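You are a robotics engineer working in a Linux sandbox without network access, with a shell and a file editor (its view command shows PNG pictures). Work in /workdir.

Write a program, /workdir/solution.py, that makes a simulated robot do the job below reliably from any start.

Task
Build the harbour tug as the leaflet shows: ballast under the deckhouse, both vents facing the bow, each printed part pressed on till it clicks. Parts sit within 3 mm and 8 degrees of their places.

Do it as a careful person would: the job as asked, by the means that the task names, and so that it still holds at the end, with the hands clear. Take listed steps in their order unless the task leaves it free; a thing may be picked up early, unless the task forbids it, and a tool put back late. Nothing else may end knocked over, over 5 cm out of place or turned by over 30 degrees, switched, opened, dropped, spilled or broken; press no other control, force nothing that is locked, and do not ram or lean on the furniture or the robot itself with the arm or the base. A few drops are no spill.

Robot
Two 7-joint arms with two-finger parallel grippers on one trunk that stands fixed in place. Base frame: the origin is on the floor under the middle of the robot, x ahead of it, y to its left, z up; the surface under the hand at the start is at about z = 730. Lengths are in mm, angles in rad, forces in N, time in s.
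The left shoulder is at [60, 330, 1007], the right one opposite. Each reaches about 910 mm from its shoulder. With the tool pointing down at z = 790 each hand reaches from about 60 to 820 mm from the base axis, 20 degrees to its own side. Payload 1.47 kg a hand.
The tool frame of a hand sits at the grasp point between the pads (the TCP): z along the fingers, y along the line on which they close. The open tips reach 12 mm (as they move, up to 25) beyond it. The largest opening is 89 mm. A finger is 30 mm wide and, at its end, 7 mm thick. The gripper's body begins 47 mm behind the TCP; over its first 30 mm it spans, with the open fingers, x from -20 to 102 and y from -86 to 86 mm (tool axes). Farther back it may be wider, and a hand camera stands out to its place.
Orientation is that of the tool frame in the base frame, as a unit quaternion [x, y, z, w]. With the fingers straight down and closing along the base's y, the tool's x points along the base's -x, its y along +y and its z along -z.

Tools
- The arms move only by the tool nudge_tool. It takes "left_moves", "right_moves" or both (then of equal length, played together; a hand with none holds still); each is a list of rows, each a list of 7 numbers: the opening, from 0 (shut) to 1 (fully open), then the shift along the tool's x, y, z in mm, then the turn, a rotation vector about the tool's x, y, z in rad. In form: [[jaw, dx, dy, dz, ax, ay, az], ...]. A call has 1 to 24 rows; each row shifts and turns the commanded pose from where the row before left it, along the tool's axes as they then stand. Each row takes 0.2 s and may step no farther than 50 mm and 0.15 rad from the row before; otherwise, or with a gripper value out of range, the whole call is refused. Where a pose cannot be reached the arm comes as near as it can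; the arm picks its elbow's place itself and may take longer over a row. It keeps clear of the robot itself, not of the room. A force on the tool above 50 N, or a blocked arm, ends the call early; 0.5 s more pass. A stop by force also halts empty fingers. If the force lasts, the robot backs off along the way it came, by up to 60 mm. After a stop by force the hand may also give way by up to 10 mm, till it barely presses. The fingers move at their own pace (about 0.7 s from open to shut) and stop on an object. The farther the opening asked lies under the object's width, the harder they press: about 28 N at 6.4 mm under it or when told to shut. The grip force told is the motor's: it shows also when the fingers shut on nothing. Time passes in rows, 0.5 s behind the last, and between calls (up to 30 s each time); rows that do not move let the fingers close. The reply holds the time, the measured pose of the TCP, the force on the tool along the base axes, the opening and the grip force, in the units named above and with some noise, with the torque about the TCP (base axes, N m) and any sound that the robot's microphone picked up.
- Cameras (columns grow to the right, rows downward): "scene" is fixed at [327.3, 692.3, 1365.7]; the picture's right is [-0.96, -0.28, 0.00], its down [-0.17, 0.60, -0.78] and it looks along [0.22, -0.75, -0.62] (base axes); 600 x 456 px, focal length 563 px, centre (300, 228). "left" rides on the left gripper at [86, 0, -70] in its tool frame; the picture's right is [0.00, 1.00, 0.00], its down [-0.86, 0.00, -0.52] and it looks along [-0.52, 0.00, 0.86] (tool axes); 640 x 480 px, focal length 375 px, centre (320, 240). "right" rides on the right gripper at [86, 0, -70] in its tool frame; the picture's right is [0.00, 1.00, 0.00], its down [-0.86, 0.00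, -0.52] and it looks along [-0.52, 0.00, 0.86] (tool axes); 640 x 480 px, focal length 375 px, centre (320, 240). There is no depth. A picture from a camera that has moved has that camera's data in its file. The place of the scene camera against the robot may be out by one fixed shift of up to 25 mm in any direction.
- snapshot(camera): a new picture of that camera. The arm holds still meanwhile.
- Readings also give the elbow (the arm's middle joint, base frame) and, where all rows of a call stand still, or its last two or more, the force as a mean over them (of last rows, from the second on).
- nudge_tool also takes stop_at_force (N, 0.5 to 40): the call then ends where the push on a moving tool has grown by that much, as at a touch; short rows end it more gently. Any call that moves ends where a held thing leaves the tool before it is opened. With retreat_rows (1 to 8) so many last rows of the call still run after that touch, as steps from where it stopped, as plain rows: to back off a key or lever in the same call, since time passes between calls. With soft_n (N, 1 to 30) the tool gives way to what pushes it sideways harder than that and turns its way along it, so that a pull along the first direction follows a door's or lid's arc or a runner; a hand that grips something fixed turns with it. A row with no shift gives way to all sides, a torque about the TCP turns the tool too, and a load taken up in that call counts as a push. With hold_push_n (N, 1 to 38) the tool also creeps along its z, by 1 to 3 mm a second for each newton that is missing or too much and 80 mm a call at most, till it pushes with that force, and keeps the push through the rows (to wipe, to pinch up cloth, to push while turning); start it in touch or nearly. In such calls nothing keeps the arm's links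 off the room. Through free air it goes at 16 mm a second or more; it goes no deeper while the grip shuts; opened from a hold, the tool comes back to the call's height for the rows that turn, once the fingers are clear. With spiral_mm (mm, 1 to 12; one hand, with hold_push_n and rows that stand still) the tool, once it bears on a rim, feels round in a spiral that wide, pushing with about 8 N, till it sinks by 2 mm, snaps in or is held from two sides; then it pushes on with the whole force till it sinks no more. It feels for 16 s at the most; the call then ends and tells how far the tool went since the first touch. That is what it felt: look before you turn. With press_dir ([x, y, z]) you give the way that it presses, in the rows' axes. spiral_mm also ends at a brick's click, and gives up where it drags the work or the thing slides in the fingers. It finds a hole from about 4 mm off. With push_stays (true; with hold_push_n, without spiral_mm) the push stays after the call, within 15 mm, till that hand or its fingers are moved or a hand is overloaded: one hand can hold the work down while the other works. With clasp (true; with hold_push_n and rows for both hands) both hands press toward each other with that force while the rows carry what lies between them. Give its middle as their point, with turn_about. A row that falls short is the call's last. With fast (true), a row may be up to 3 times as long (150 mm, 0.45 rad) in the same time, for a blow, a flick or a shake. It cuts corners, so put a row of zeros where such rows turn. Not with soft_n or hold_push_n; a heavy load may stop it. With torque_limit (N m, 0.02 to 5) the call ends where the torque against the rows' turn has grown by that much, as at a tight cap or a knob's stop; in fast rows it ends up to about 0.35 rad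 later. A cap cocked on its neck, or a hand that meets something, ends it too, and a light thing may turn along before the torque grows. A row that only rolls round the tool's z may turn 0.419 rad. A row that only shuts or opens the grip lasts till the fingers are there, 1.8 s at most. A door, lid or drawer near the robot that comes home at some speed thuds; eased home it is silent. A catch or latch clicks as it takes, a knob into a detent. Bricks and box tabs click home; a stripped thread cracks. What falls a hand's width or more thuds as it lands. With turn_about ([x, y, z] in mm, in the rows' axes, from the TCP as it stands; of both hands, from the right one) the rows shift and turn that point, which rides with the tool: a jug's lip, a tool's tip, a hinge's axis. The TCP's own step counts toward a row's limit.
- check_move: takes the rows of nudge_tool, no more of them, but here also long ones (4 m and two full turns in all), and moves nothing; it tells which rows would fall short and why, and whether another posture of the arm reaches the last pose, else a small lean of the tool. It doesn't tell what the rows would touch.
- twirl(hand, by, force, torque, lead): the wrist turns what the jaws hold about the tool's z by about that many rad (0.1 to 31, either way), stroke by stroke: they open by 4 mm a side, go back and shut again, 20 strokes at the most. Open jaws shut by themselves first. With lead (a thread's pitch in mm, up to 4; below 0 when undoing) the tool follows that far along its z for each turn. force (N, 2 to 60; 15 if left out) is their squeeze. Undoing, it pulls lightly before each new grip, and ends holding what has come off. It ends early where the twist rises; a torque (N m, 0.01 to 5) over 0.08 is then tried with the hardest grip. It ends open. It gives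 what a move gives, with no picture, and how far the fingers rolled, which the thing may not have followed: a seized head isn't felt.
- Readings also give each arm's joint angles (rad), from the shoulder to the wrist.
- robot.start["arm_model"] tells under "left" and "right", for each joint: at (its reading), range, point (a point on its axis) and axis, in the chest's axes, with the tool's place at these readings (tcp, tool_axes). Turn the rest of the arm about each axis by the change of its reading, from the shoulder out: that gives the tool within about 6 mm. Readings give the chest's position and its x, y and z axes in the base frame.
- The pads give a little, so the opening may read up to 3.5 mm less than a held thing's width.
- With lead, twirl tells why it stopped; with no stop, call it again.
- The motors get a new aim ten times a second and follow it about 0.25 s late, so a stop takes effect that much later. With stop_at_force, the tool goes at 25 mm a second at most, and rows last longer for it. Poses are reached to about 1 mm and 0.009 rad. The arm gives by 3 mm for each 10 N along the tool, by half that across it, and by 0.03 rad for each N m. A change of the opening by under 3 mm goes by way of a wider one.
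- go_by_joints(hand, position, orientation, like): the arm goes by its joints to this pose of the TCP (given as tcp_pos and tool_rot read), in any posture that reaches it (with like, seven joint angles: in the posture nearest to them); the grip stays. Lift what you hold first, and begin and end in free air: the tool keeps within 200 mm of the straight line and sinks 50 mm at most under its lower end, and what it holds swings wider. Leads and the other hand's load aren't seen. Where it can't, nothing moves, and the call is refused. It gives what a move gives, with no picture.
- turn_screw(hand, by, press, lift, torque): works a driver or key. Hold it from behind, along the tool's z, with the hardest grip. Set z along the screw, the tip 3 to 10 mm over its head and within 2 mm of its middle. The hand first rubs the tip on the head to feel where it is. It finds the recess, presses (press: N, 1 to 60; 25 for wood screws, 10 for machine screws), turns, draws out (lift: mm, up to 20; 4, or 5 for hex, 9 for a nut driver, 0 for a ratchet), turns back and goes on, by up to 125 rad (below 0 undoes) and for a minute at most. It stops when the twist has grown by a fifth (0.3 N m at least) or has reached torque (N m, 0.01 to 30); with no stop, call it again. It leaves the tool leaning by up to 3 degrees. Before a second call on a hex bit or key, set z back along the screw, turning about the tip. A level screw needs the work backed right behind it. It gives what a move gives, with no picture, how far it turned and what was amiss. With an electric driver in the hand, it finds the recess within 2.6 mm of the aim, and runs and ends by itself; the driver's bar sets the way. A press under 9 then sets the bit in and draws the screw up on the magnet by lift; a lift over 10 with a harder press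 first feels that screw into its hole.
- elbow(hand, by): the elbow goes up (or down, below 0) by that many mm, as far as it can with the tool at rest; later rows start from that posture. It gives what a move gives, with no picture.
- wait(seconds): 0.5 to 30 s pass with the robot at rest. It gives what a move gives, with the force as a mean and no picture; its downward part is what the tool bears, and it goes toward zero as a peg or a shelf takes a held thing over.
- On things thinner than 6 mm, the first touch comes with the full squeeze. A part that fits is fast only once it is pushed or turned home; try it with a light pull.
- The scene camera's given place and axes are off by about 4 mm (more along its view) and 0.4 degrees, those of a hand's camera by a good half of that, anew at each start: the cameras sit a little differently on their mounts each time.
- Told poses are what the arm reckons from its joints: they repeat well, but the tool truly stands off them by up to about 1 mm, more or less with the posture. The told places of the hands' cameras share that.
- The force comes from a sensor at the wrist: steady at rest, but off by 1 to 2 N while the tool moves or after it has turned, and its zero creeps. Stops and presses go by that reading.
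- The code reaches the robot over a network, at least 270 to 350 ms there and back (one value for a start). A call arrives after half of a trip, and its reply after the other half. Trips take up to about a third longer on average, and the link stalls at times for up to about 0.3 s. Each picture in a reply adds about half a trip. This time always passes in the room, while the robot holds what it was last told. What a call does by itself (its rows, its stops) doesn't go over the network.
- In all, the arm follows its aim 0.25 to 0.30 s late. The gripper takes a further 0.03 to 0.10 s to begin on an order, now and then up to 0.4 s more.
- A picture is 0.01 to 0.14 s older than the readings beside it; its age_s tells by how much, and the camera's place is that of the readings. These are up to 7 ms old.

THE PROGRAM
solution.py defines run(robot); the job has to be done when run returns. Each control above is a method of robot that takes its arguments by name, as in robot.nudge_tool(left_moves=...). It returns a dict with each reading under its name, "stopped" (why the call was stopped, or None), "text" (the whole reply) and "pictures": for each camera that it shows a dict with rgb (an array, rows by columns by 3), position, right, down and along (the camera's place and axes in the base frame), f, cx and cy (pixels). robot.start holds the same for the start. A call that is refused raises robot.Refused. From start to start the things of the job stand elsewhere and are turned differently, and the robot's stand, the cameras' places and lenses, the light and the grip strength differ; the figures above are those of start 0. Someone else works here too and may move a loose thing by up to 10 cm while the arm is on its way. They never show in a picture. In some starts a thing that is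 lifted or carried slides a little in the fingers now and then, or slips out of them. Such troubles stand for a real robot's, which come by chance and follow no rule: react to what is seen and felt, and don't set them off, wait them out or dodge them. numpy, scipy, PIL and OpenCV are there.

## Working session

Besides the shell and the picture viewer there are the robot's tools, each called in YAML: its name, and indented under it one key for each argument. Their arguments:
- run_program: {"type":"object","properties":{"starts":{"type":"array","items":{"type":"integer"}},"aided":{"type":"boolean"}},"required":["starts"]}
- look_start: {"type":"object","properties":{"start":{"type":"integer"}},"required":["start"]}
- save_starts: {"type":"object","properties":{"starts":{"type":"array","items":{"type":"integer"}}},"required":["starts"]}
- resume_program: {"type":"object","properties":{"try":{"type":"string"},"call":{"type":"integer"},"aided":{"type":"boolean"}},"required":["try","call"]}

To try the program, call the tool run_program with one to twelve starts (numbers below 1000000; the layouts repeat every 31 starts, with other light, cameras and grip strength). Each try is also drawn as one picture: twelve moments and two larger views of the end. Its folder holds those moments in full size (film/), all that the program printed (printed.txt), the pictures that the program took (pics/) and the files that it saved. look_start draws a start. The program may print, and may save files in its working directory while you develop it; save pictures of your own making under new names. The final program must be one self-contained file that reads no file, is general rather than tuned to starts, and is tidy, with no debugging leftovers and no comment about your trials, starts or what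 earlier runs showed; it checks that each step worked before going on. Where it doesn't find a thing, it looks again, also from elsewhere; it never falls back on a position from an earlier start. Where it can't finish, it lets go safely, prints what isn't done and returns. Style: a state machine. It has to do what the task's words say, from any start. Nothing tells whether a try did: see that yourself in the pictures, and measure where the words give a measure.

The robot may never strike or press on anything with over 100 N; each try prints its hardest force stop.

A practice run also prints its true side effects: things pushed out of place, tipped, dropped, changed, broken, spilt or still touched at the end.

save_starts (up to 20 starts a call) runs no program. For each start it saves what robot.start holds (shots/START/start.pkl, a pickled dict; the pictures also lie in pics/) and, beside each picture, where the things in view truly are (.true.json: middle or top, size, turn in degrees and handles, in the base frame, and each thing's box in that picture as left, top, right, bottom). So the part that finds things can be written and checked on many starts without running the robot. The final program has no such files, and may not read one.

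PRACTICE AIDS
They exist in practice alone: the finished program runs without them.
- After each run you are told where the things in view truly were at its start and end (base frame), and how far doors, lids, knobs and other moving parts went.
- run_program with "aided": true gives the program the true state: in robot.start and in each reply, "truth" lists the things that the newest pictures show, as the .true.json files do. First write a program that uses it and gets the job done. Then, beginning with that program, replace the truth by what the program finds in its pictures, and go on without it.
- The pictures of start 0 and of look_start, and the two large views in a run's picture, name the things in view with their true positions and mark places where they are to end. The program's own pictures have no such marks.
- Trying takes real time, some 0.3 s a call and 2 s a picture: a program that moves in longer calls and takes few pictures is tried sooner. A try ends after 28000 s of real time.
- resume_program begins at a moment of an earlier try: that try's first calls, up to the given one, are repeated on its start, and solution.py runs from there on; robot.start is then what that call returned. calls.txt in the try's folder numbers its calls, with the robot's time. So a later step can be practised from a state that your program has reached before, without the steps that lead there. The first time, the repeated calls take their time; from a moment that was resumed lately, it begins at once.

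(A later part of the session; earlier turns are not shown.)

View /workdir/runs/021_start8/film.png

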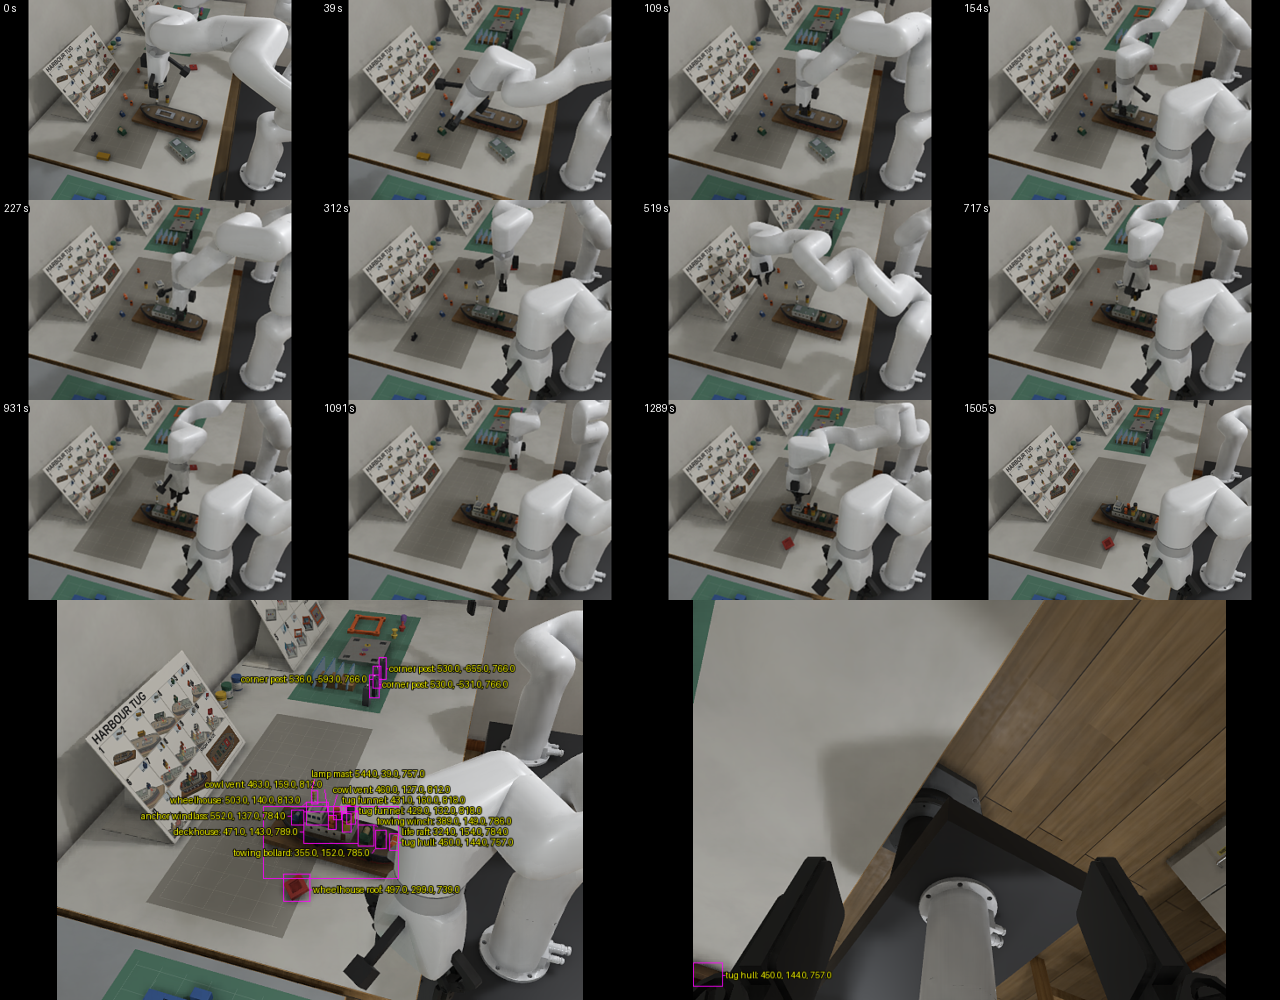

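```bash
cd /workdir; ls; ls runs; wc -l src/* dev/log.py dev/lib.py; cat dev/mk.sh; cat src/a_geometry.py src/b_models.py
```

```text
dev
pics
runs
shots
solution.py
src
src_old
start0
002_start1
004_start0
005_start22
006_start0
007_start0
008_start11
008_start25
008_start6
009_start8
010_start8
011_start8
012_start8
013_start8
014_start8
015_start8
016_start8
017_start8
018_start100
018_start103
018_start105
018_start109
018_start111
018_start113
018_start121
018_start123
018_start126
019_start0
020_start0
021_start0
021_start8
  172 src/a_geometry.py
  192 src/b_models.py
  157 src/c_edges.py
  199 src/d_fit.py
   71 src/e_kinematics.py
   86 src/f_arm.py
  204 src/g_planning.py
  109 src/h_bench.py
  423 src/i_builder.py
   77 dev/log.py
   42 dev/lib.py
 1732 total
#!/bin/bash
# mk.sh parts... > solution.py
cd /workdir; cat "$@" > solution.py
import collections
import enum
import functools
import itertools
import re
from dataclasses import dataclass

import cv2
import numpy as np
from scipy.spatial.transform import Rotation

# ----------------------------------------------------------------------------
# Poses (4 x 4 matrices; mm and rad)
# ----------------------------------------------------------------------------

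UP = np.array([0.0, 0.0, 1.0])


def pose(at=(0, 0, 0), turn=(0, 0, 0)):
    """A pose from a place and a rotation vector or matrix."""
    turn = np.asarray(turn, float)
    T = np.eye(4)
    T[:3, :3] = turn if turn.ndim == 2 else cv2.Rodrigues(turn)[0]
    T[:3, 3] = at
    return T


def inverse(T):
    return pose(-T[:3, :3].T @ T[:3, 3], T[:3, :3].T)


def apply(T, points):
    return np.asarray(points, float) @ T[:3, :3].T + T[:3, 3]


def shifted(T, by):
    return pose(T[:3, 3] + by, T[:3, :3])


def spun(T, about, turn):
    """T, turned round a point by a rotation vector in the base frame."""
    return pose(about, turn) @ shifted(T, -np.asarray(about))


def turn_of(R):
    return Rotation.from_matrix(R[:3, :3]).as_rotvec()


def distance(A, B):
    return float(np.linalg.norm(A[:3, 3] - B[:3, 3]))


def angle(A, B):
    return float(np.arccos(np.clip((np.trace(A[:3, :3].T @ B[:3, :3]) - 1) / 2, -1, 1)))


def unit(v):
    return v / np.maximum(np.linalg.norm(v, axis=-1, keepdims=True), 1e-9)


# ----------------------------------------------------------------------------
# Shapes: unions of convex solids
# ----------------------------------------------------------------------------

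class Solid:
    """A convex solid of one paint, lofted through rings of equally many corners."""

    def __init__(self, paint, rings, traced=True):
        rings = np.array(rings, float)
        count, k = rings.shape[:2]
        self.paint, self.rings, self.traced = paint, rings, traced
        self.corners = rings.reshape(-1, 3)
        ahead = np.roll(rings, -1, axis=1)
        sides = np.cross(ahead[1:] - rings[:-1], rings[1:] - ahead[:-1]).reshape(-1, 3)
        caps = [np.cross(rings[i], ahead[i]).sum(0) for i in (0, -1)]
        normals = unit(np.vstack([sides, caps]))
        anchors = np.vstack([rings[:-1].reshape(-1, 3), rings[[0, -1], 0]])
        outward = np.sum(normals * (anchors - self.corners.mean(0)), 1)
        self.normals = normals * np.sign(outward)[:, None]
        self.offsets = np.sum(self.normals * anchors, 1)
        edges = []
        for i, j in itertools.product(range(count if traced else 0), range(k)):
            here, last = i * k + j, i == count - 1
            edges.append((here, i * k + (j + 1) % k,
                          here - k if i else len(sides), len(sides) + 1 if last else here))
            if not last:
                edges.append((here, here + k, here, i * k + (j - 1) % k))
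        self.edges = np.array(edges, int).reshape(-1, 4)

    def moved(self, T):
        return Solid(self.paint, apply(T, self.rings), self.traced)


def block(paint, size, z, at=(0, 0), chamfer=0.0, traced=True):
    """A box between the heights z, with its top edges chamfered."""
    def ring(inset, height):
        return [(at[0] + sx * (size[0] / 2 - inset), at[1] + sy * (size[1] / 2 - inset), height)
                for sx, sy in ((1, 1), (-1, 1), (-1, -1), (1, -1))]
    rings = [ring(0, z[0]), ring(0, z[1] - chamfer)]
    if chamfer:
        rings.append(ring(chamfer, z[1]))
    return Solid(paint, rings, traced)


def turned(paint, profile, axis=2, at=(0, 0, 0), sides=16, traced=True):
    """A body of revolution; the profile lists (place along the axis, radius)."""
    turns = 2 * np.pi * (np.arange(sides) + 0.5) / sides
    swell = 3 / (1 + 2 * np.cos(np.pi / sides))
    rings = [np.c_[np.full(sides, h), swell * r * np.cos(turns), swell * r * np.sin(turns)]
             for h, r in profile]
    return Solid(paint, np.roll(rings, axis, axis=2) + at, traced)


def skin(solids, spacing):
    """Points spread over the solids' surfaces."""
    points = []
    for solid in solids:
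        spans = [np.linspace(low, high, int((high - low) / spacing) + 2)
                 for low, high in zip(solid.corners.min(0), solid.corners.max(0))]
        grid = np.stack(np.meshgrid(*spans), -1).reshape(-1, 3)
        height = (grid @ solid.normals.T - solid.offsets).max(1)
        points += [solid.corners, grid[(height < 0.01) & (height > -spacing / 3)]]
    return np.vstack(points)


class Shape:
    """Solids gathered into arrays, for casting rays and tracing outlines."""

    def __init__(self, solids):
        self.solids = solids
        self.corners = np.vstack([s.corners for s in solids])
        self.normals = np.vstack([s.normals for s in solids])
        self.offsets = np.concatenate([s.offsets for s in solids])
        self.paints = np.array([PAINT_NAMES.index(s.paint) for s in solids])
        corner0 = np.cumsum([0] + [len(s.corners) for s in solids])
        self.first_face = np.cumsum([0] + [len(s.normals) for s in solids])[:-1]
        self.edges = np.vstack([s.edges + (c, c, f, f)
                                for s, c, f in zip(solids, corner0, self.first_face)])
        self.creased = np.sum(self.normals[self.edges[:, 2]] * self.normals[self.edges[:, 3]], 1) < 0.8
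        self.low, self.high = self.corners.min(0), self.corners.max(0)
        self.middle = (self.low + self.high) / 2
        self.radius = np.linalg.norm(self.corners - self.middle, axis=1).max()

    def cast(self, eye, rays):
        """Range and paint of what unit rays from the eye hit first (inf and -1 for a miss)."""
        reach = np.full(len(rays), np.inf)
        paint = np.full(len(rays), -1)
        to_middle = self.middle - eye
        near = np.flatnonzero(to_middle @ to_middle - (rays @ to_middle) ** 2 < self.radius ** 2)
        if len(near):
            rate = (rays[near] @ self.normals.T).astype(np.float32)
            rate[np.abs(rate) < 1e-7] = 1e-7
            at = (self.offsets - self.normals @ eye).astype(np.float32) / rate
            enter = np.maximum.reduceat(np.where(rate < 0, at, -np.inf), self.first_face, axis=1)
            leave = np.minimum.reduceat(np.where(rate > 0, at, np.inf), self.first_face, axis=1)
            enter[(enter > leave) | (enter < 0)] = np.inf
            reach[near] = enter.min(1)
            paint[near] = np.where(np.isfinite(reach[near]), self.paints[enter.argmin(1)], -1)
        return reach, paint

    def outline(self, eye, spacing):
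        """Edges and fractions along them: even samples of the contours and creases facing the eye."""
        facing = self.normals @ eye > self.offsets
        one, other = facing[self.edges[:, 2]], facing[self.edges[:, 3]]
        edges = self.edges[(one != other) | (one & self.creased)]
        lengths = np.linalg.norm(self.corners[edges[:, 1]] - self.corners[edges[:, 0]], axis=1)
        counts = np.maximum(np.round(lengths / spacing), 1).astype(int)
        which = np.repeat(np.arange(len(edges)), counts)
        within = np.arange(len(which)) - (np.cumsum(counts) - counts)[which]
        return edges[which], (within + 0.5) / counts[which]


# ----------------------------------------------------------------------------
# The kit. A part's frame is at the middle of its foot, with x toward the bow
# once it is mounted.
# ----------------------------------------------------------------------------

PAINTS = {
    "white": (0.9, 0.9, 0.89), "peg": (0.69, 0.72, 0.78), "grey": (0.43, 0.45, 0.49),
    "black": (0.18, 0.19, 0.2), "glass": (0.22, 0.26, 0.3), "hand": (0.15, 0.15, 0.15),
    "yellow": (0.65, 0.51, 0.19), "orange": (0.81, 0.4, 0.23), "red": (0.72, 0.3, 0.28),
    "green": (0.19, 0.31, 0.25), "sage": (0.45, 0.52, 0.51), "blue": (0.19, 0.26, 0.39),
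    "rope": (0.66, 0.6, 0.47), "deck": (0.53, 0.47, 0.39), "wood": (0.43, 0.34, 0.25),
    "print": (0.9, 0.9, 0.9), "ground": (0.75, 0.75, 0.75),
}
PAINT_NAMES = list(PAINTS)
SIDES = (1, -1)
X, Y = 0, 1
ROUND = 16
TABLE = 730.0
DECK = 42.5


@dataclass
class Grip:
    """Two opposite faces that the pads may close on."""
    axis: int
    width: float
    across: float           # half the faces' level extent
    heights: tuple
    middle: float = 0.0
    floor: float = -np.inf  # the part is wider below this height


@dataclass(eq=False)
class Kind:
    name: str
    solids: list
    marks: tuple            # the paints that give it away
    folds: int              # in how many ways it may be turned about z and look the same
    grips: tuple = ()

    def __post_init__(self):
        self.shape = Shape(self.solids)
        self.marked = Shape([solid for solid in self.solids if solid.paint in self.marks])
        self.turns = np.array([pose(turn=UP * 2 * np.pi * k / self.folds) for k in range(self.folds)])

    def nearest(self, T, like):
        """Of the poses that look the same as T, the one nearest to like."""
        M = like[:3, :3].T @ T[:3, :3]
        spin = np.arctan2(M[1, 0] - M[0, 1], M[0, 0] + M[1, 1])
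        if self.folds < ROUND:
            spin = np.round(spin * self.folds / (2 * np.pi)) * 2 * np.pi / self.folds
        return T @ pose(turn=-UP * spin)


def hull_solids(outlined):
    """The hull on its stand. Its pegs are known exactly, its outline only roughly."""
    half = [(-147.5, 18.9, 48), (-141.5, 29.7, 48), (-131.5, 38, 48), (-119.5, 43.6, 48), (-101.5, 46.3, 48),
            (58.5, 46.4, 48), (78.5, 43.7, 49), (98.5, 36.6, 50.5), (118.5, 25.2, 52), (133.5, 14, 54.5)]
    rail = np.array([(-150, 0, 48), *half, (146, 0, 55), *[(x, -y, z) for x, y, z in half[::-1]]])
    outer = rail[:, :2]
    inward = unit(np.roll(outer, -1, 0) - outer)[:, ::-1] * (1, -1)
    mitre = inward + np.roll(inward, 1, 0)
    inner = outer + 3.6 * mitre / np.sum(mitre * inward, 1)[:, None]

    def slab(paint, ring, z):
        return Solid(paint, [np.c_[ring, np.full(len(ring), h)] for h in z], traced=False)

    def post(k):
        return [(*outer[k], DECK - 5), rail[k], (*inner[k], rail[k, 2]), (*inner[k], DECK - 5)]

    return [block("wood", (323, 119.5), (0, 17.5), traced=outlined),
            slab("black", outer, (17, DECK - 0.1)), slab("deck", inner, (DECK - 0.1, DECK)),
            *[Solid("black", [post(k - 1), post(k)], outlined) for k in range(len(rail))],
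            *[block("peg", size, (DECK, DECK + 5), (x, 0), 1) for x, size in (
                (-126.5, (8, 20)), (-95.6, (7, 24)), (-61.7, (14, 26)), (101.7, (10, 16)))],
            *[block("peg", (83.8, 7.1), (DECK, DECK + 7), (20, s * 16.05), 1) for s in SIDES],
            *[block("peg", (16.5, 25), (DECK, DECK + 7), (20 + s * 33.65, 0), 1) for s in SIDES]]


HULL = Kind("hull", hull_solids(outlined=True), ("deck", "wood"), 1)
LEAFLET = Kind("leaflet", [solid.moved(pose((-25, 0, 0), (0, 0.53, 0))) for solid in (
    block("wood", (0.2, 144), (25.5, 76.5), (-0.1, 0)),
    *[block("print", (6, 420), (z, z + 12), (3, 122), traced=False) for z in range(0, 300, 12)])], ("wood",), 1)
BALLAST = Kind("ballast", [block("yellow", (49.7, 23.8), (0.6, 17.6))], ("yellow",), 2,
               (Grip(Y, 24, 24, (1, 17)), Grip(X, 50, 11, (1, 17))))
DECKHOUSE = Kind("deckhouse", [
    block("white", (109.8, 51.9), (0.4, 25.9)), block("sage", (107.7, 49.8), (25.9, 26)),
    block("peg", (24, 28), (26, 32), (32, 0), 1),
    *[block("peg", (5.7, 5.7), (26, 33.9), (-9, s * 16), 1) for s in SIDES],
    *[turned("peg", [(26, 4), (32.9, 4), (33.9, 3)], at=(-41, s * 14, 0)) for s in SIDES]], ("sage", "peg"), 1,
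    (Grip(Y, 52, 54, (1, 25)), Grip(X, 24, 13, (26, 31.5), middle=32, floor=26)))
WINCH = Kind("winch", [
    block("green", (23.6, 37.4), (0.4, 9.6)), turned("rope", [(-12, 6.8), (12, 6.8)], Y, (0, 0, 19)),
    *[turned("green", [(s * 12, 9.9), (s * 15, 9.9)], Y, (0, 0, 19)) for s in SIDES]], ("green",), 2,
    (Grip(Y, 30, 7, (12, 26), floor=9.6), Grip(Y, 37.6, 11, (1, 9)), Grip(X, 23.8, 18, (1, 9))))
RAFT = Kind("raft", [
    block("grey", (15.2, 29.4), (0, 9.2)),
    turned("orange", [(-19, 4.8), (-16.4, 7.9), (16.4, 7.9), (19, 4.8)], Y, (0, 0, 15.7)),
    *[turned("white", [(s * 7.85, 8.1), (s * 10.15, 8.1)], Y, (0, 0, 15.7)) for s in SIDES]], ("orange",), 2,
    (Grip(X, 16, 14, (1, 17)), Grip(Y, 38, 3, (12.7, 18.7))))
BOLLARD = Kind("bollard", [
    block("black", (13.7, 33.4), (0.2, 9.3)), block("black", (4.5, 31.6), (15.2, 19.2)),
    *[turned("black", [(9.3, 3.9), (23.6, 3.9)], at=(0, s * 10, 0)) for s in SIDES],
    *[turned("black", [(23.6, 5.1), (25.5, 5.1)], at=(0, s * 10, 0)) for s in SIDES]], ("black",), 2,
    (Grip(Y, 34, 6.5, (1, 9)), Grip(X, 14, 16, (1, 9))))
WINDLASS = Kind("windlass", [
    block("blue", (17.7, 25.6), (0.5, 9.5)), turned("grey", [(-7, 4.35), (7, 4.35)], Y, (0, 0, 16)),
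    *[turned("blue", [(s * 7, 6.9), (s * 10, 6.9)], Y, (0, 0, 16)) for s in SIDES]], ("blue",), 2,
    (Grip(Y, 20, 5, (11, 21), floor=9.5), Grip(Y, 26, 8, (1, 9)), Grip(X, 18, 12, (1, 9))))
FUNNEL = Kind("funnel", [
    turned("yellow", [(0.8, 8.35), (31.7, 8.35)]), turned("red", [(23.6, 8.45), (27.6, 8.45)]),
    turned("black", [(31.7, 8.6), (39.8, 8.6)])], ("yellow",), ROUND, (Grip(Y, 17, 0, (1, 39)),))
VENT = Kind("vent", [
    block("orange", (12.5, 12.5), (0.3, 11.5)), turned("orange", [(11.5, 4.45), (21, 4.45)]),
    turned("orange", [(-4.2, 5), (0.5, 6.15), (6.45, 6.4)], X, (0, 0, 22)),
    turned("black", [(6.45, 5.2), (6.55, 5.2)], X, (0, 0, 22))], ("orange",), 1,
    (Grip(Y, 13, 6, (1, 11)), Grip(X, 13, 6, (1, 11))))
WHEELHOUSE = Kind("wheelhouse", [
    block("white", (35.7, 39.7), (0.7, 23.8)), block("peg", (21.8, 25.8), (23.8, 29), chamfer=1),
    *[block("glass", (8, 39.9), (11.5, 20.6), (k * 11, 0)) for k in (-1, 0, 1)],
    *[block("glass", (35.9, 9), (11.5, 20.6), (0, k * 12)) for k in (-1, 0, 1)]], ("peg", "glass"), 2,
    (Grip(Y, 40, 17, (1, 23)), Grip(X, 36, 19, (1, 23))))
ROOF = Kind("roof", [
    block("red", (41.3, 45.2), (0.6, 9.2)), turned("peg", [(9.2, 3), (16.8, 3), (17.8, 2)])], ("red",), 2,
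    (Grip(Y, 46, 20, (1, 9)), Grip(X, 42, 22, (1, 9))))
MAST = Kind("mast", [
    turned("white", [(0.2, 7.5), (16, 7.5), (17.6, 1.8)]), turned("white", [(17.6, 1.8), (54, 1.8)]),
    *[turned("yellow", [(z, 3.9), (z + 5.2, 2.7)]) for z in (29.2, 38.2, 47.1)]], ("yellow",), ROUND,
    (Grip(Y, 15, 0, (1, 16)),))


@dataclass(eq=False)
class Step:
    kind: Kind
    at: tuple               # in the hull's frame, from the deck up
    peg: float              # how far the part slides onto its peg or into its well

    def __post_init__(self):
        self.place = pose(np.add(self.at, UP * DECK))
        self.solids = [solid.moved(self.place) for solid in self.kind.solids]
        self.printed = self.kind is not BALLAST
        self.stacked = self.at[2] > 0


STEPS = [Step(BALLAST, (20, 0, 0), 7), Step(DECKHOUSE, (20, 0, 0), 7), Step(WINCH, (-61.7, 0, 0), 5),
         Step(RAFT, (-126.5, 0, 0), 5), Step(BOLLARD, (-95.6, 0, 0), 5), Step(WINDLASS, (101.7, 0, 0), 5),
         *[Step(FUNNEL, (-21, s * 14, 26), 8) for s in SIDES], *[Step(VENT, (11, s * 16, 26), 8) for s in SIDES],
         Step(WHEELHOUSE, (52, 0, 26), 6), Step(ROOF, (52, 0, 50), 5), Step(MAST, (52, 0, 59), 9)]


# ----------------------------------------------------------------------------
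# The gripper, in the tool's frame
# ----------------------------------------------------------------------------

FULL_GAP = 88.8
PALM = [block("hand", (40, 104), (-77, -47)), block("hand", (70, 104), (-153, -77)),
        block("hand", (36, 40), (-100, -62), (90, 0)), block("hand", (70, 20), (-135, -85), (55, 0)),
        block("hand", (27, 38), (-122, -80), (-43, 0))]
WRIST = [turned("hand", [(-330, 62), (-153, 62)], sides=12)]
CAMERA_MOUNT = pose((85.7, 0, -70.5), Rotation.from_matrix(
    [[0, -0.8557, -0.5174], [1, 0, 0], [0, -0.5174, 0.8557]]).as_matrix())


def fingertip(gap):
    """How far the fingertips reach beyond the TCP."""
    return np.sqrt(55 ** 2 - (gap / 2 - 8.94) ** 2) - 30.04


def finger_solids(gap):
    tip, g = fingertip(gap), gap / 2

    def plate(y, half, z, corner):
        ring = [(half, z[0]), (half, z[1] - corner), (half - 0.3 * corner, z[1] - 0.3 * corner), (half - corner, z[1])]
        ring += [(-x, h) for x, h in ring[::-1]]
        return Solid("hand", [[(x, side, h) for x, h in ring] for side in y])

    return [solid for s in SIDES for solid in (
        plate((s * g, s * (g + 1.5)), 14.6, (tip - 38, tip - 1.25), 2.5),
        plate((s * (g + 1.5), s * (g + 6.85)), 15.9, (tip - 36, tip - 0.8), 2.5),
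        plate((s * (g + 1.5), s * (g + 13.8)), 7.9, (tip - 46, tip - 9.8), 2.8),
        block("hand", (33, 18), (tip - 80, tip - 38), (0, s * (g + 10.5)), traced=False),
        block("hand", (30, 30), (tip - 80, tip - 45), (0, s * (g + 27)), traced=False))]


@functools.cache
def gripper_points(width, slack):
    """Points on the fingertips, and on the rest of the hand, as it opens by slack from that width."""
    solids = finger_solids(width) + finger_solids(min(width + slack, FULL_GAP))
    return (skin([s for s in solids if s.traced], 6),
            np.vstack([skin([s for s in solids if not s.traced] + PALM, 12), skin(WRIST, 25)]))
```

```bash
cd /workdir; cat src/c_edges.py src/d_fit.py
```

```text
# ----------------------------------------------------------------------------
# Pictures, and fitting a shape's outline to the edges in them
# ----------------------------------------------------------------------------

PAINT_RGB = np.array(list(PAINTS.values()))
PAINT_LIGHT = PAINT_RGB.mean(1)
PAINT_TINT = PAINT_RGB - PAINT_LIGHT[:, None]


def likeness(colours, paint):
    """How much the colours look like the paint (an index, or one for each), from 0 to 1."""
    light = colours.mean(-1) + 0.01
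    tint = (colours - light[..., None] + 0.01) / light[..., None]
    wanted = (PAINT_TINT / PAINT_LIGHT[:, None]).astype(np.float32)[paint]
    strength = np.linalg.norm(wanted, axis=-1) + 1e-6
    share = np.clip(np.sum(tint * wanted, -1) / strength ** 2, 0.7, 1.15)
    miss = np.linalg.norm(tint - share[..., None] * wanted, axis=-1) / (0.03 + 0.13 * strength + 0.006 / light)
    return np.exp(-0.5 * miss ** 2 - 0.5 * (np.log(light / PAINT_LIGHT[paint]) / 0.8) ** 4)


def colour_cast(images):
    """The camera's tint, taken from the near-grey pixels that fill most of its pictures."""
    pixels = np.vstack([rgb[2::4, 2::4].reshape(-1, 3) for rgb in images]).astype(float)
    light = pixels.mean(1)
    usable = (light > 60) & (pixels.max(1) < 245)
    tints = pixels[usable] / light[usable, None]
    cast = np.ones(3)
    for width in (0.25, 0.12, 0.06, 0.04):
        cast = np.median(tints[np.linalg.norm(tints - cast, axis=1) < width], axis=0)
    return cast


class Picture:
    """A white-balanced picture with its camera's pose (x right, y down, z along the view)."""

    def __init__(self, shot, side, cast, mount_error=np.eye(4)):
        axes = np.array([shot["right"], shot["down"], shot["along"]], float).T
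        told = pose(shot["position"], Rotation.from_matrix(axes).as_matrix())
        self.side, self.camera, self.tool = side, told @ mount_error, told @ inverse(CAMERA_MOUNT)
        self.focal = shot["f"]
        self.centre = np.array([shot["cx"], shot["cy"]]) - 0.5
        image = shot["rgb"].astype(np.float32) / np.float32(cast)
        self.image = cv2.GaussianBlur(image / np.percentile(image.mean(2), 90), (0, 0), 0.6).astype(np.float32)
        self.hand = []          # the (shape, pose) of the fingers

    @property
    def eye(self):
        return self.camera[:3, 3]

    def project(self, points):
        local = (points - self.eye) @ self.camera[:3, :3]
        return self.centre + self.focal * local[..., :2] / np.maximum(local[..., 2:], 1.0)

    def rays(self, pixels):
        flat = (pixels - self.centre) / self.focal
        return unit(np.concatenate([flat, np.ones_like(flat[..., :1])], -1)) @ self.camera[:3, :3].T

    def inside(self, pixels, margin=2):
        size = np.array(self.image.shape[1::-1])
        return np.all((pixels > margin) & (pixels < size - 1 - margin), axis=-1)

    def sample(self, pixels):
        return cv2.remap(self.image, pixels.astype(np.float32), None, cv2.INTER_LINEAR,
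                         borderMode=cv2.BORDER_REPLICATE)

    def cast(self, things, pixels):
        """Range, paint and index of the (shape, pose) that each pixel should show."""
        rays = self.rays(pixels)
        reach = np.full(len(rays), np.inf)
        paint, owner = np.full(len(rays), -1), np.full(len(rays), -1)
        for index, (shape, T) in enumerate(things):
            its_reach, its_paint = shape.cast(apply(inverse(T), self.eye), rays @ T[:3, :3])
            nearer = its_reach < reach
            reach[nearer], paint[nearer], owner[nearer] = its_reach[nearer], its_paint[nearer], index
        return reach, paint, owner


class Trace:
    """Visible points on a shape's outline in one picture, with the contrast expected at each."""

    def __init__(self, picture, shape, T, others=()):
        self.picture = picture
        eye = apply(inverse(T), picture.eye)
        self.scale = np.linalg.norm(eye - shape.middle) / picture.focal
        edges, along = shape.outline(eye, max(3 * self.scale, shape.radius / 60))
        start, end = shape.corners[edges[:, 0]], shape.corners[edges[:, 1]]
        points, tangents = start + (end - start) * along[:, None], unit(end - start)
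        pixels, across = self.locate(apply(T, points), tangents @ T[:3, :3].T)
        keep = picture.inside(pixels, 4)
        things = [(shape, T), *others]
        far = np.linalg.norm(points - eye, axis=1)
        keep[keep] = picture.cast(things, pixels[keep])[0] > far[keep] - 0.3
        pixels, across, far = pixels[keep], across[keep], far[keep]
        sides = [picture.cast(things, pixels + side * across)[1] for side in (-0.9, 0.9)]
        clear = np.ones(len(far), bool)
        for side in (-3, 3):
            clear &= picture.cast(others, pixels + side * across)[0] > far - 1.5
        keep[keep] = clear
        self.edges, self.along = edges[keep], along[keep]
        self.points, self.tangents, self.across = points[keep], tangents[keep], across[clear]
        self.expect(sides[0][clear], sides[1][clear])

    def expect(self, before, after):
        """Look for a change of tint where there is one, since shadows have none; else of lightness."""
        tint = PAINT_TINT[after] - PAINT_TINT[before]
        ratio = np.log(PAINT_LIGHT[after] / PAINT_LIGHT[before])
        tinted = np.linalg.norm(tint, axis=1) > 0.11
        stark = np.abs(ratio) > 0.45
        grey = np.where(ratio < 0, -0.3, 0.3) * (stark | ~tinted)
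        self.contrast = unit(tint) * tinted[:, None] + grey[:, None]
        self.signed = tinted | stark
        self.trust = np.where(self.signed, 1.0, np.where(before == after, 0.15, 0.4))

    def locate(self, points, tangents):
        pixels = self.picture.project(points)
        along = unit(self.picture.project(points + 0.1 * tangents) - pixels)
        return pixels, along[:, ::-1] * (1, -1)

    def support(self, poses, slack):
        """For many nearby poses, the summed evidence for the outline within slack mm (trust.sum() at best)."""
        if not len(self.points):
            return np.zeros(len(poses))
        stride = 1 + len(self.points) // 150
        points, across, contrast, signed, trust = (
            a[::stride] for a in (self.points, self.across, self.contrast, self.signed, self.trust))
        pixels = self.picture.project(points @ poses[:, :3, :3].transpose(0, 2, 1) + poses[:, None, :3, 3])
        aside = across * max(1.3, slack / self.scale)
        step = self.picture.sample(pixels + aside) - self.picture.sample(pixels - aside)
        slope = np.einsum("knc,nc->kn", step, contrast)
        slope = np.where(signed, slope, np.abs(slope))
        return (slope / (np.abs(slope) + 0.04)) @ trust * stride

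    def measure(self, T, search):
        """Per point: its place, pixels per mm of its motion, its miss in pixels, and a weight."""
        picture = self.picture
        points = apply(T, self.points)
        if not len(points):
            return points, points, np.zeros(0), np.zeros(0)
        pixels, across = self.locate(points, self.tangents @ T[:3, :3].T)
        steps = np.arange(-search - 1.5, search + 1.6, 0.5)
        strips = pixels[:, None] + steps[None, :, None] * across[:, None]
        beside = across[:, None, ::-1] * (1, -1)
        colours = sum(picture.sample(strips + k * beside) for k in (-1, 0, 1)) / 3
        profile = np.einsum("nsc,nc->ns", colours, self.contrast)
        slope = profile[:, 2:] - profile[:, :-2]
        slope = np.where(self.signed[:, None], slope, np.abs(slope))
        left, mid, right, steps = slope[:, :-2], slope[:, 1:-1], slope[:, 2:], steps[2:-2]
        peaks = np.where((mid >= left) & (mid > right) & (mid > 0), mid, 0)
        best = np.argmax(np.sqrt(peaks) * np.exp(-(steps / search) ** 2), axis=1)
        left, mid, right, strength = (a[np.arange(len(best)), best] for a in (left, mid, right, peaks))
        miss = steps[best] + 0.25 * (left - right) / np.minimum(left - 2 * mid + right, -1e-6) * (strength > 0)
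        weight = self.trust * strength ** 2 / (strength ** 2 + 0.015 ** 2)
        local = (points - picture.eye) @ picture.camera[:3, :3]
        gain = np.c_[across, -np.sum(across * local[:, :2], 1) / local[:, 2]] * picture.focal / local[:, 2:]
        return points, gain @ picture.camera[:3, :3].T, miss, weight


@dataclass
class Fit:
    pose: np.ndarray
    score: float        # the share of the visible outline that lies on edges
    seen: float         # how much outline there was to go by

    def __gt__(self, other):
        return self.score > other.score


def fit(shape, T, pictures, spread, axes=np.eye(3), others=(), expected=None, searches=(4, 3, 2, 1.5, 1.5)):
    """Move the shape from T till its outline lies on the pictures' edges.

    spread tells how far it may shift and turn (about its middle) from the expected pose, along the given axes."""
    expected = T if expected is None else expected
    both = np.kron(np.eye(2), axes)
    stiffness = both @ np.diag(1 / np.square(spread)) @ both.T
    for count, search in enumerate(searches):
        if count % 2 == 0:
            traces = [Trace(p, shape, T, [*p.hand, *others]) for p in pictures]
        middle = apply(T, shape.middle)
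        H = stiffness.copy()
        b = -stiffness @ np.r_[middle - apply(expected, shape.middle), turn_of(T[:3, :3] @ expected[:3, :3].T)]
        found = 0.0
        for trace in traces:
            points, gain, miss, weight = trace.measure(T, search)
            found += np.sum(weight / (1 + (miss / 0.8) ** 4))
            weight = weight / (1 + (miss / (0.3 * search)) ** 2) ** 2 / 0.7 ** 2
            J = np.c_[gain, np.cross(points - middle, gain)]
            H += J.T @ (J * weight[:, None])
            b += J.T @ (weight * miss)
        step = np.linalg.solve(H, b)
        T = shifted(spun(T, middle, step[3:]), step[:3])
    seen = sum(trace.trust.sum() for trace in traces)
    return Fit(T, found / max(seen, 1.0), seen)


def search(shape, guesses, pictures, reach, step, axes=np.eye(3), others=()):
    """Try each guess on a grid of shifts and turns as far as reach. Gives each one's best pose, the best first."""
    counts = np.round(np.divide(reach, np.repeat([step, step / shape.radius], 3))).astype(int)
    grid = np.array(list(itertools.product(*[
        np.arange(-count, count + 1) * far / max(count, 1) for far, count in zip(reach, counts)])))
    turns = Rotation.from_rotvec(grid[:, 3:] @ axes.T).as_matrix()
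    results = []
    for T in guesses:
        middle = apply(T, shape.middle)
        poses = np.tile(T, (len(grid), 1, 1))
        poses[:, :3, :3] = turns @ T[:3, :3]
        poses[:, :3, 3] = middle + grid[:, :3] @ axes.T + turns @ (T[:3, 3] - middle)
        traces = [Trace(p, shape, T, [*p.hand, *others]) for p in pictures]
        evidence = sum(t.support(poses, 0.6 * step) for t in traces) / (10 + sum(t.trust.sum() for t in traces))
        results.append((evidence.max(), poses[evidence.argmax()]))
    return [T for _, T in sorted(results, key=lambda result: -result[0])]


def colour_match(shape, T, picture, others):
    """How well the picture shows the shape's paints where they should be."""
    corners = picture.project(apply(T, shape.corners)).clip(0, picture.image.shape[1::-1])
    pixels = np.stack(np.meshgrid(*np.linspace(corners.min(0), corners.max(0), 30).T), -1).reshape(-1, 2)
    _, paint, owner = picture.cast([(shape, T), *picture.hand, *others], pixels)
    own = (owner == 0) & picture.inside(pixels)
    if not own.any():
        return 0.0
    match = likeness(picture.sample(pixels[None, own])[0], paint[own])
    return float(np.average(match, weights=np.bincount(paint[own])[paint[own]] ** -0.5))


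def judge(shape, T, pictures, others):
    """A pose's score by edges and colours, with some slack for each picture's own errors."""
    score = seen = 0.0
    for picture in pictures:
        slack = distance(picture.camera, T) / 100
        near = search(shape, [T], [picture], (slack, slack, 0, 0, 0, 0), slack / 3, others=others)[0]
        own = fit(shape, near, [picture], (slack, slack, slack, 0.005, 0.005, 0.01), others=others, searches=(3, 1.5))
        score += own.seen * own.score * colour_match(shape, own.pose, picture, others)
        seen += own.seen
    return Fit(T, score / (seen + 10), seen)


def settle(shape, guesses, pictures, reach, spread, axes=np.eye(3), others=(), keep=3):
    """The best pose near any of the guesses: searched coarsely, searched finely, fitted and judged."""
    coarse, fine = max(shape.radius / 12, 1.5), max(shape.radius / 50, 0.8)
    within = np.minimum(reach, np.repeat([coarse, coarse / shape.radius], 3))
    poses = search(shape, guesses, pictures, reach, coarse, axes, others)[:2 * keep]
    poses = search(shape, poses, pictures, np.minimum(reach, 3 * within), coarse, axes, others)
    poses = search(shape, poses, pictures, within, fine, axes, others)[:keep]
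    poses = [fit(shape, T, pictures, spread, axes, others).pose for T in poses]
    return max(judge(shape, T, pictures, others) for T in poses)


def mount_error(pictures, gap):
    """How the hand camera truly sits, against its told place, from the outline of the fingers."""
    fingers = Shape(finger_solids(gap))
    for picture in pictures:
        picture.camera, picture.hand = np.eye(4), []
    told = inverse(CAMERA_MOUNT)
    T = search(fingers, [told], pictures, (4.5, 4.5, 8, 0, 0, 0), 0.7)[0]
    T = fit(fingers, T, pictures, (2, 2, 4, 0.004, 0.004, 0.004), expected=told).pose
    return told @ inverse(T)


# ----------------------------------------------------------------------------
# Finding things on the bench
# ----------------------------------------------------------------------------

CORNER, CELL = np.array([100.0, -750.0]), 2
CELLS = CORNER + CELL * np.indices((500, 750)).transpose(1, 2, 0)       # the bench in plan
STANDING = (3, 3, 0.7, 0.003, 0.003, 0.15)      # spreads of a fit
RESTING = (3, 3, 0.7, 0.05, 0.05, 0.15)
LYING = (3, 3, 3, 0.15, 0.15, 0.15)
CERTAIN, SURE, FAIR, LIKELY, FAINT = 0.62, 0.45, 0.3, 0.22, 0.12        # scores of a fit
UPRIGHT = UP[None]                              # the directions in a part's frame that may point up
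ON_A_FACE = np.vstack([np.eye(3)[::-1], -np.eye(3)])
ASKEW = unit(np.array([v for v in itertools.product((-1.0, 0, 1), repeat=3) if np.abs(v).sum() > 1]))


def plan_view(picture, values, heights):
    """A map over the picture, laid onto the cells at those heights; and where the picture covers them."""
    pixels = picture.project(np.dstack([CELLS, np.broadcast_to(heights, CELLS.shape[:2])])).astype(np.float32)
    covered = picture.inside(pixels)
    return cv2.remap(values.astype(np.float32), pixels, None, cv2.INTER_LINEAR) * covered, covered


def foreign_ground(pictures):
    """The cells that are not of our bench: beyond its edges, on a neighbour's mat, or never seen."""
    plain = np.zeros(CELLS.shape[:2], bool)
    for picture in pictures:
        grey = likeness(cv2.GaussianBlur(picture.image, (0, 0), 1.5), PAINT_NAMES.index("ground"))
        plain |= plan_view(picture, grey * (picture.image.mean(2) > 0.35), TABLE)[0] > 0.5
    regions = cv2.connectedComponents(cv2.erode(plain.astype(np.uint8), np.ones((3, 3))))[1]
    bench = regions == 1 + np.bincount(regions.ravel())[1:].argmax()
    return cv2.morphologyEx((~bench).astype(np.uint8), cv2.MORPH_OPEN, np.ones((75, 75))) > 0


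def tell_tale(kind, picture, others):
    """How much each pixel looks like the kind's marks, unless a known thing explains that."""
    def marked(colours):
        return np.max([likeness(colours, PAINT_NAMES.index(mark)) for mark in kind.marks], axis=0)

    image = cv2.GaussianBlur(picture.image, (0, 0), 0.8)
    marks = np.maximum(marked(image) - likeness(image, PAINT_NAMES.index("ground")), 0)
    lit = 3 * np.argwhere(marks[::3, ::3] > 0.1)
    paint = picture.cast([*picture.hand, *others], lit[:, ::-1])[1]
    alike = (marked(PAINT_RGB) > 0.15) | np.isin(PAINT_NAMES, ("hand", "print"))
    explained = np.zeros(marks.shape, np.uint8)
    explained[tuple(lit[alike[paint] & (paint >= 0)].T)] = 1
    return marks * (cv2.dilate(explained, np.ones((11, 11))) == 0)


def sightings(kind, pictures, others, heights, barred):
    """Places at the cells' heights where the kind's marks gather, the strongest first."""
    views = [plan_view(picture, tell_tale(kind, picture, others), heights) for picture in pictures]
    glow = sum(view for view, _ in views) / np.maximum(sum(covered for _, covered in views), 1)
    glow = cv2.GaussianBlur(glow * ~barred, (0, 0), 0.35 * kind.marked.radius / CELL)
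    peaks = (glow == cv2.dilate(glow, np.ones((9, 9)))) & (glow > 0.01)
    return np.c_[CELLS[peaks], heights[peaks]][np.argsort(-glow[peaks])]


def best_views(at, radius, pictures, others):
    """Up to three pictures that show most of the room round a place; by one camera, as they share its errors."""
    points = at + 0.7 * radius * np.array([(x, y, 0) for x in (-1, 0, 1) for y in (-1, 0, 1)])

    def share(picture):
        pixels = picture.project(points)
        hidden = picture.cast([*picture.hand, *others], pixels)[0] < np.linalg.norm(points - picture.eye, axis=1) - 20
        return np.mean(picture.inside(pixels) & ~hidden)

    shares = {p: share(p) for p in pictures}
    views = sorted((p for p in pictures if shares[p] > 0.3), key=shares.get, reverse=True)
    side = max(("left", "right"), key=lambda side: sum(shares[p] ** 2 for p in views if p.side == side))
    return [p for p in views if p.side == side][:3]


def attitudes(kind, ups):
    """Distinct poses on the table at the origin, each with one of the part's directions ups pointing up."""
    poses = []
    for up, yaw in itertools.product(ups, np.arange(12) * np.pi / 6):
        T = pose(turn=UP * yaw) @ pose(turn=Rotation.align_vectors([UP], [up])[0].as_matrix())
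        if all(angle(T @ S, other) > 0.3 for other in poses for S in kind.turns):
            poses.append(shifted(T, UP * (TABLE - apply(T, kind.shape.corners)[:, 2].min())))
    return poses


def detect(kind, pictures, others, ground, barred, ups, tries):
    """The best fit for the kind where its marks are seen, resting on the ground (a height for each cell)."""
    poses = attitudes(kind, ups)
    middles = [apply(T, kind.marked.middle) for T in poses]
    height = np.mean(middles, 0)[2]
    far = 0.3 * kind.marked.radius + 6
    reach, spread = ((far, far, 0, 0, 0, 0.26), STANDING) if len(ups) == 1 else ((far, far, 4, 0, 0, 0.26), LYING)
    best = Fit(None, 0.0, 0.0)
    for at in sightings(kind, pictures, others, ground + height - TABLE, barred)[:tries]:
        views = best_views(at, kind.marked.radius, pictures, others)
        if views and best.score < SURE:
            guesses = [shifted(T, at - (*middle[:2], height)) for T, middle in zip(poses, middles)]
            best = max(best, settle(kind.shape, guesses, views, reach, spread, others=others))
    return best
```

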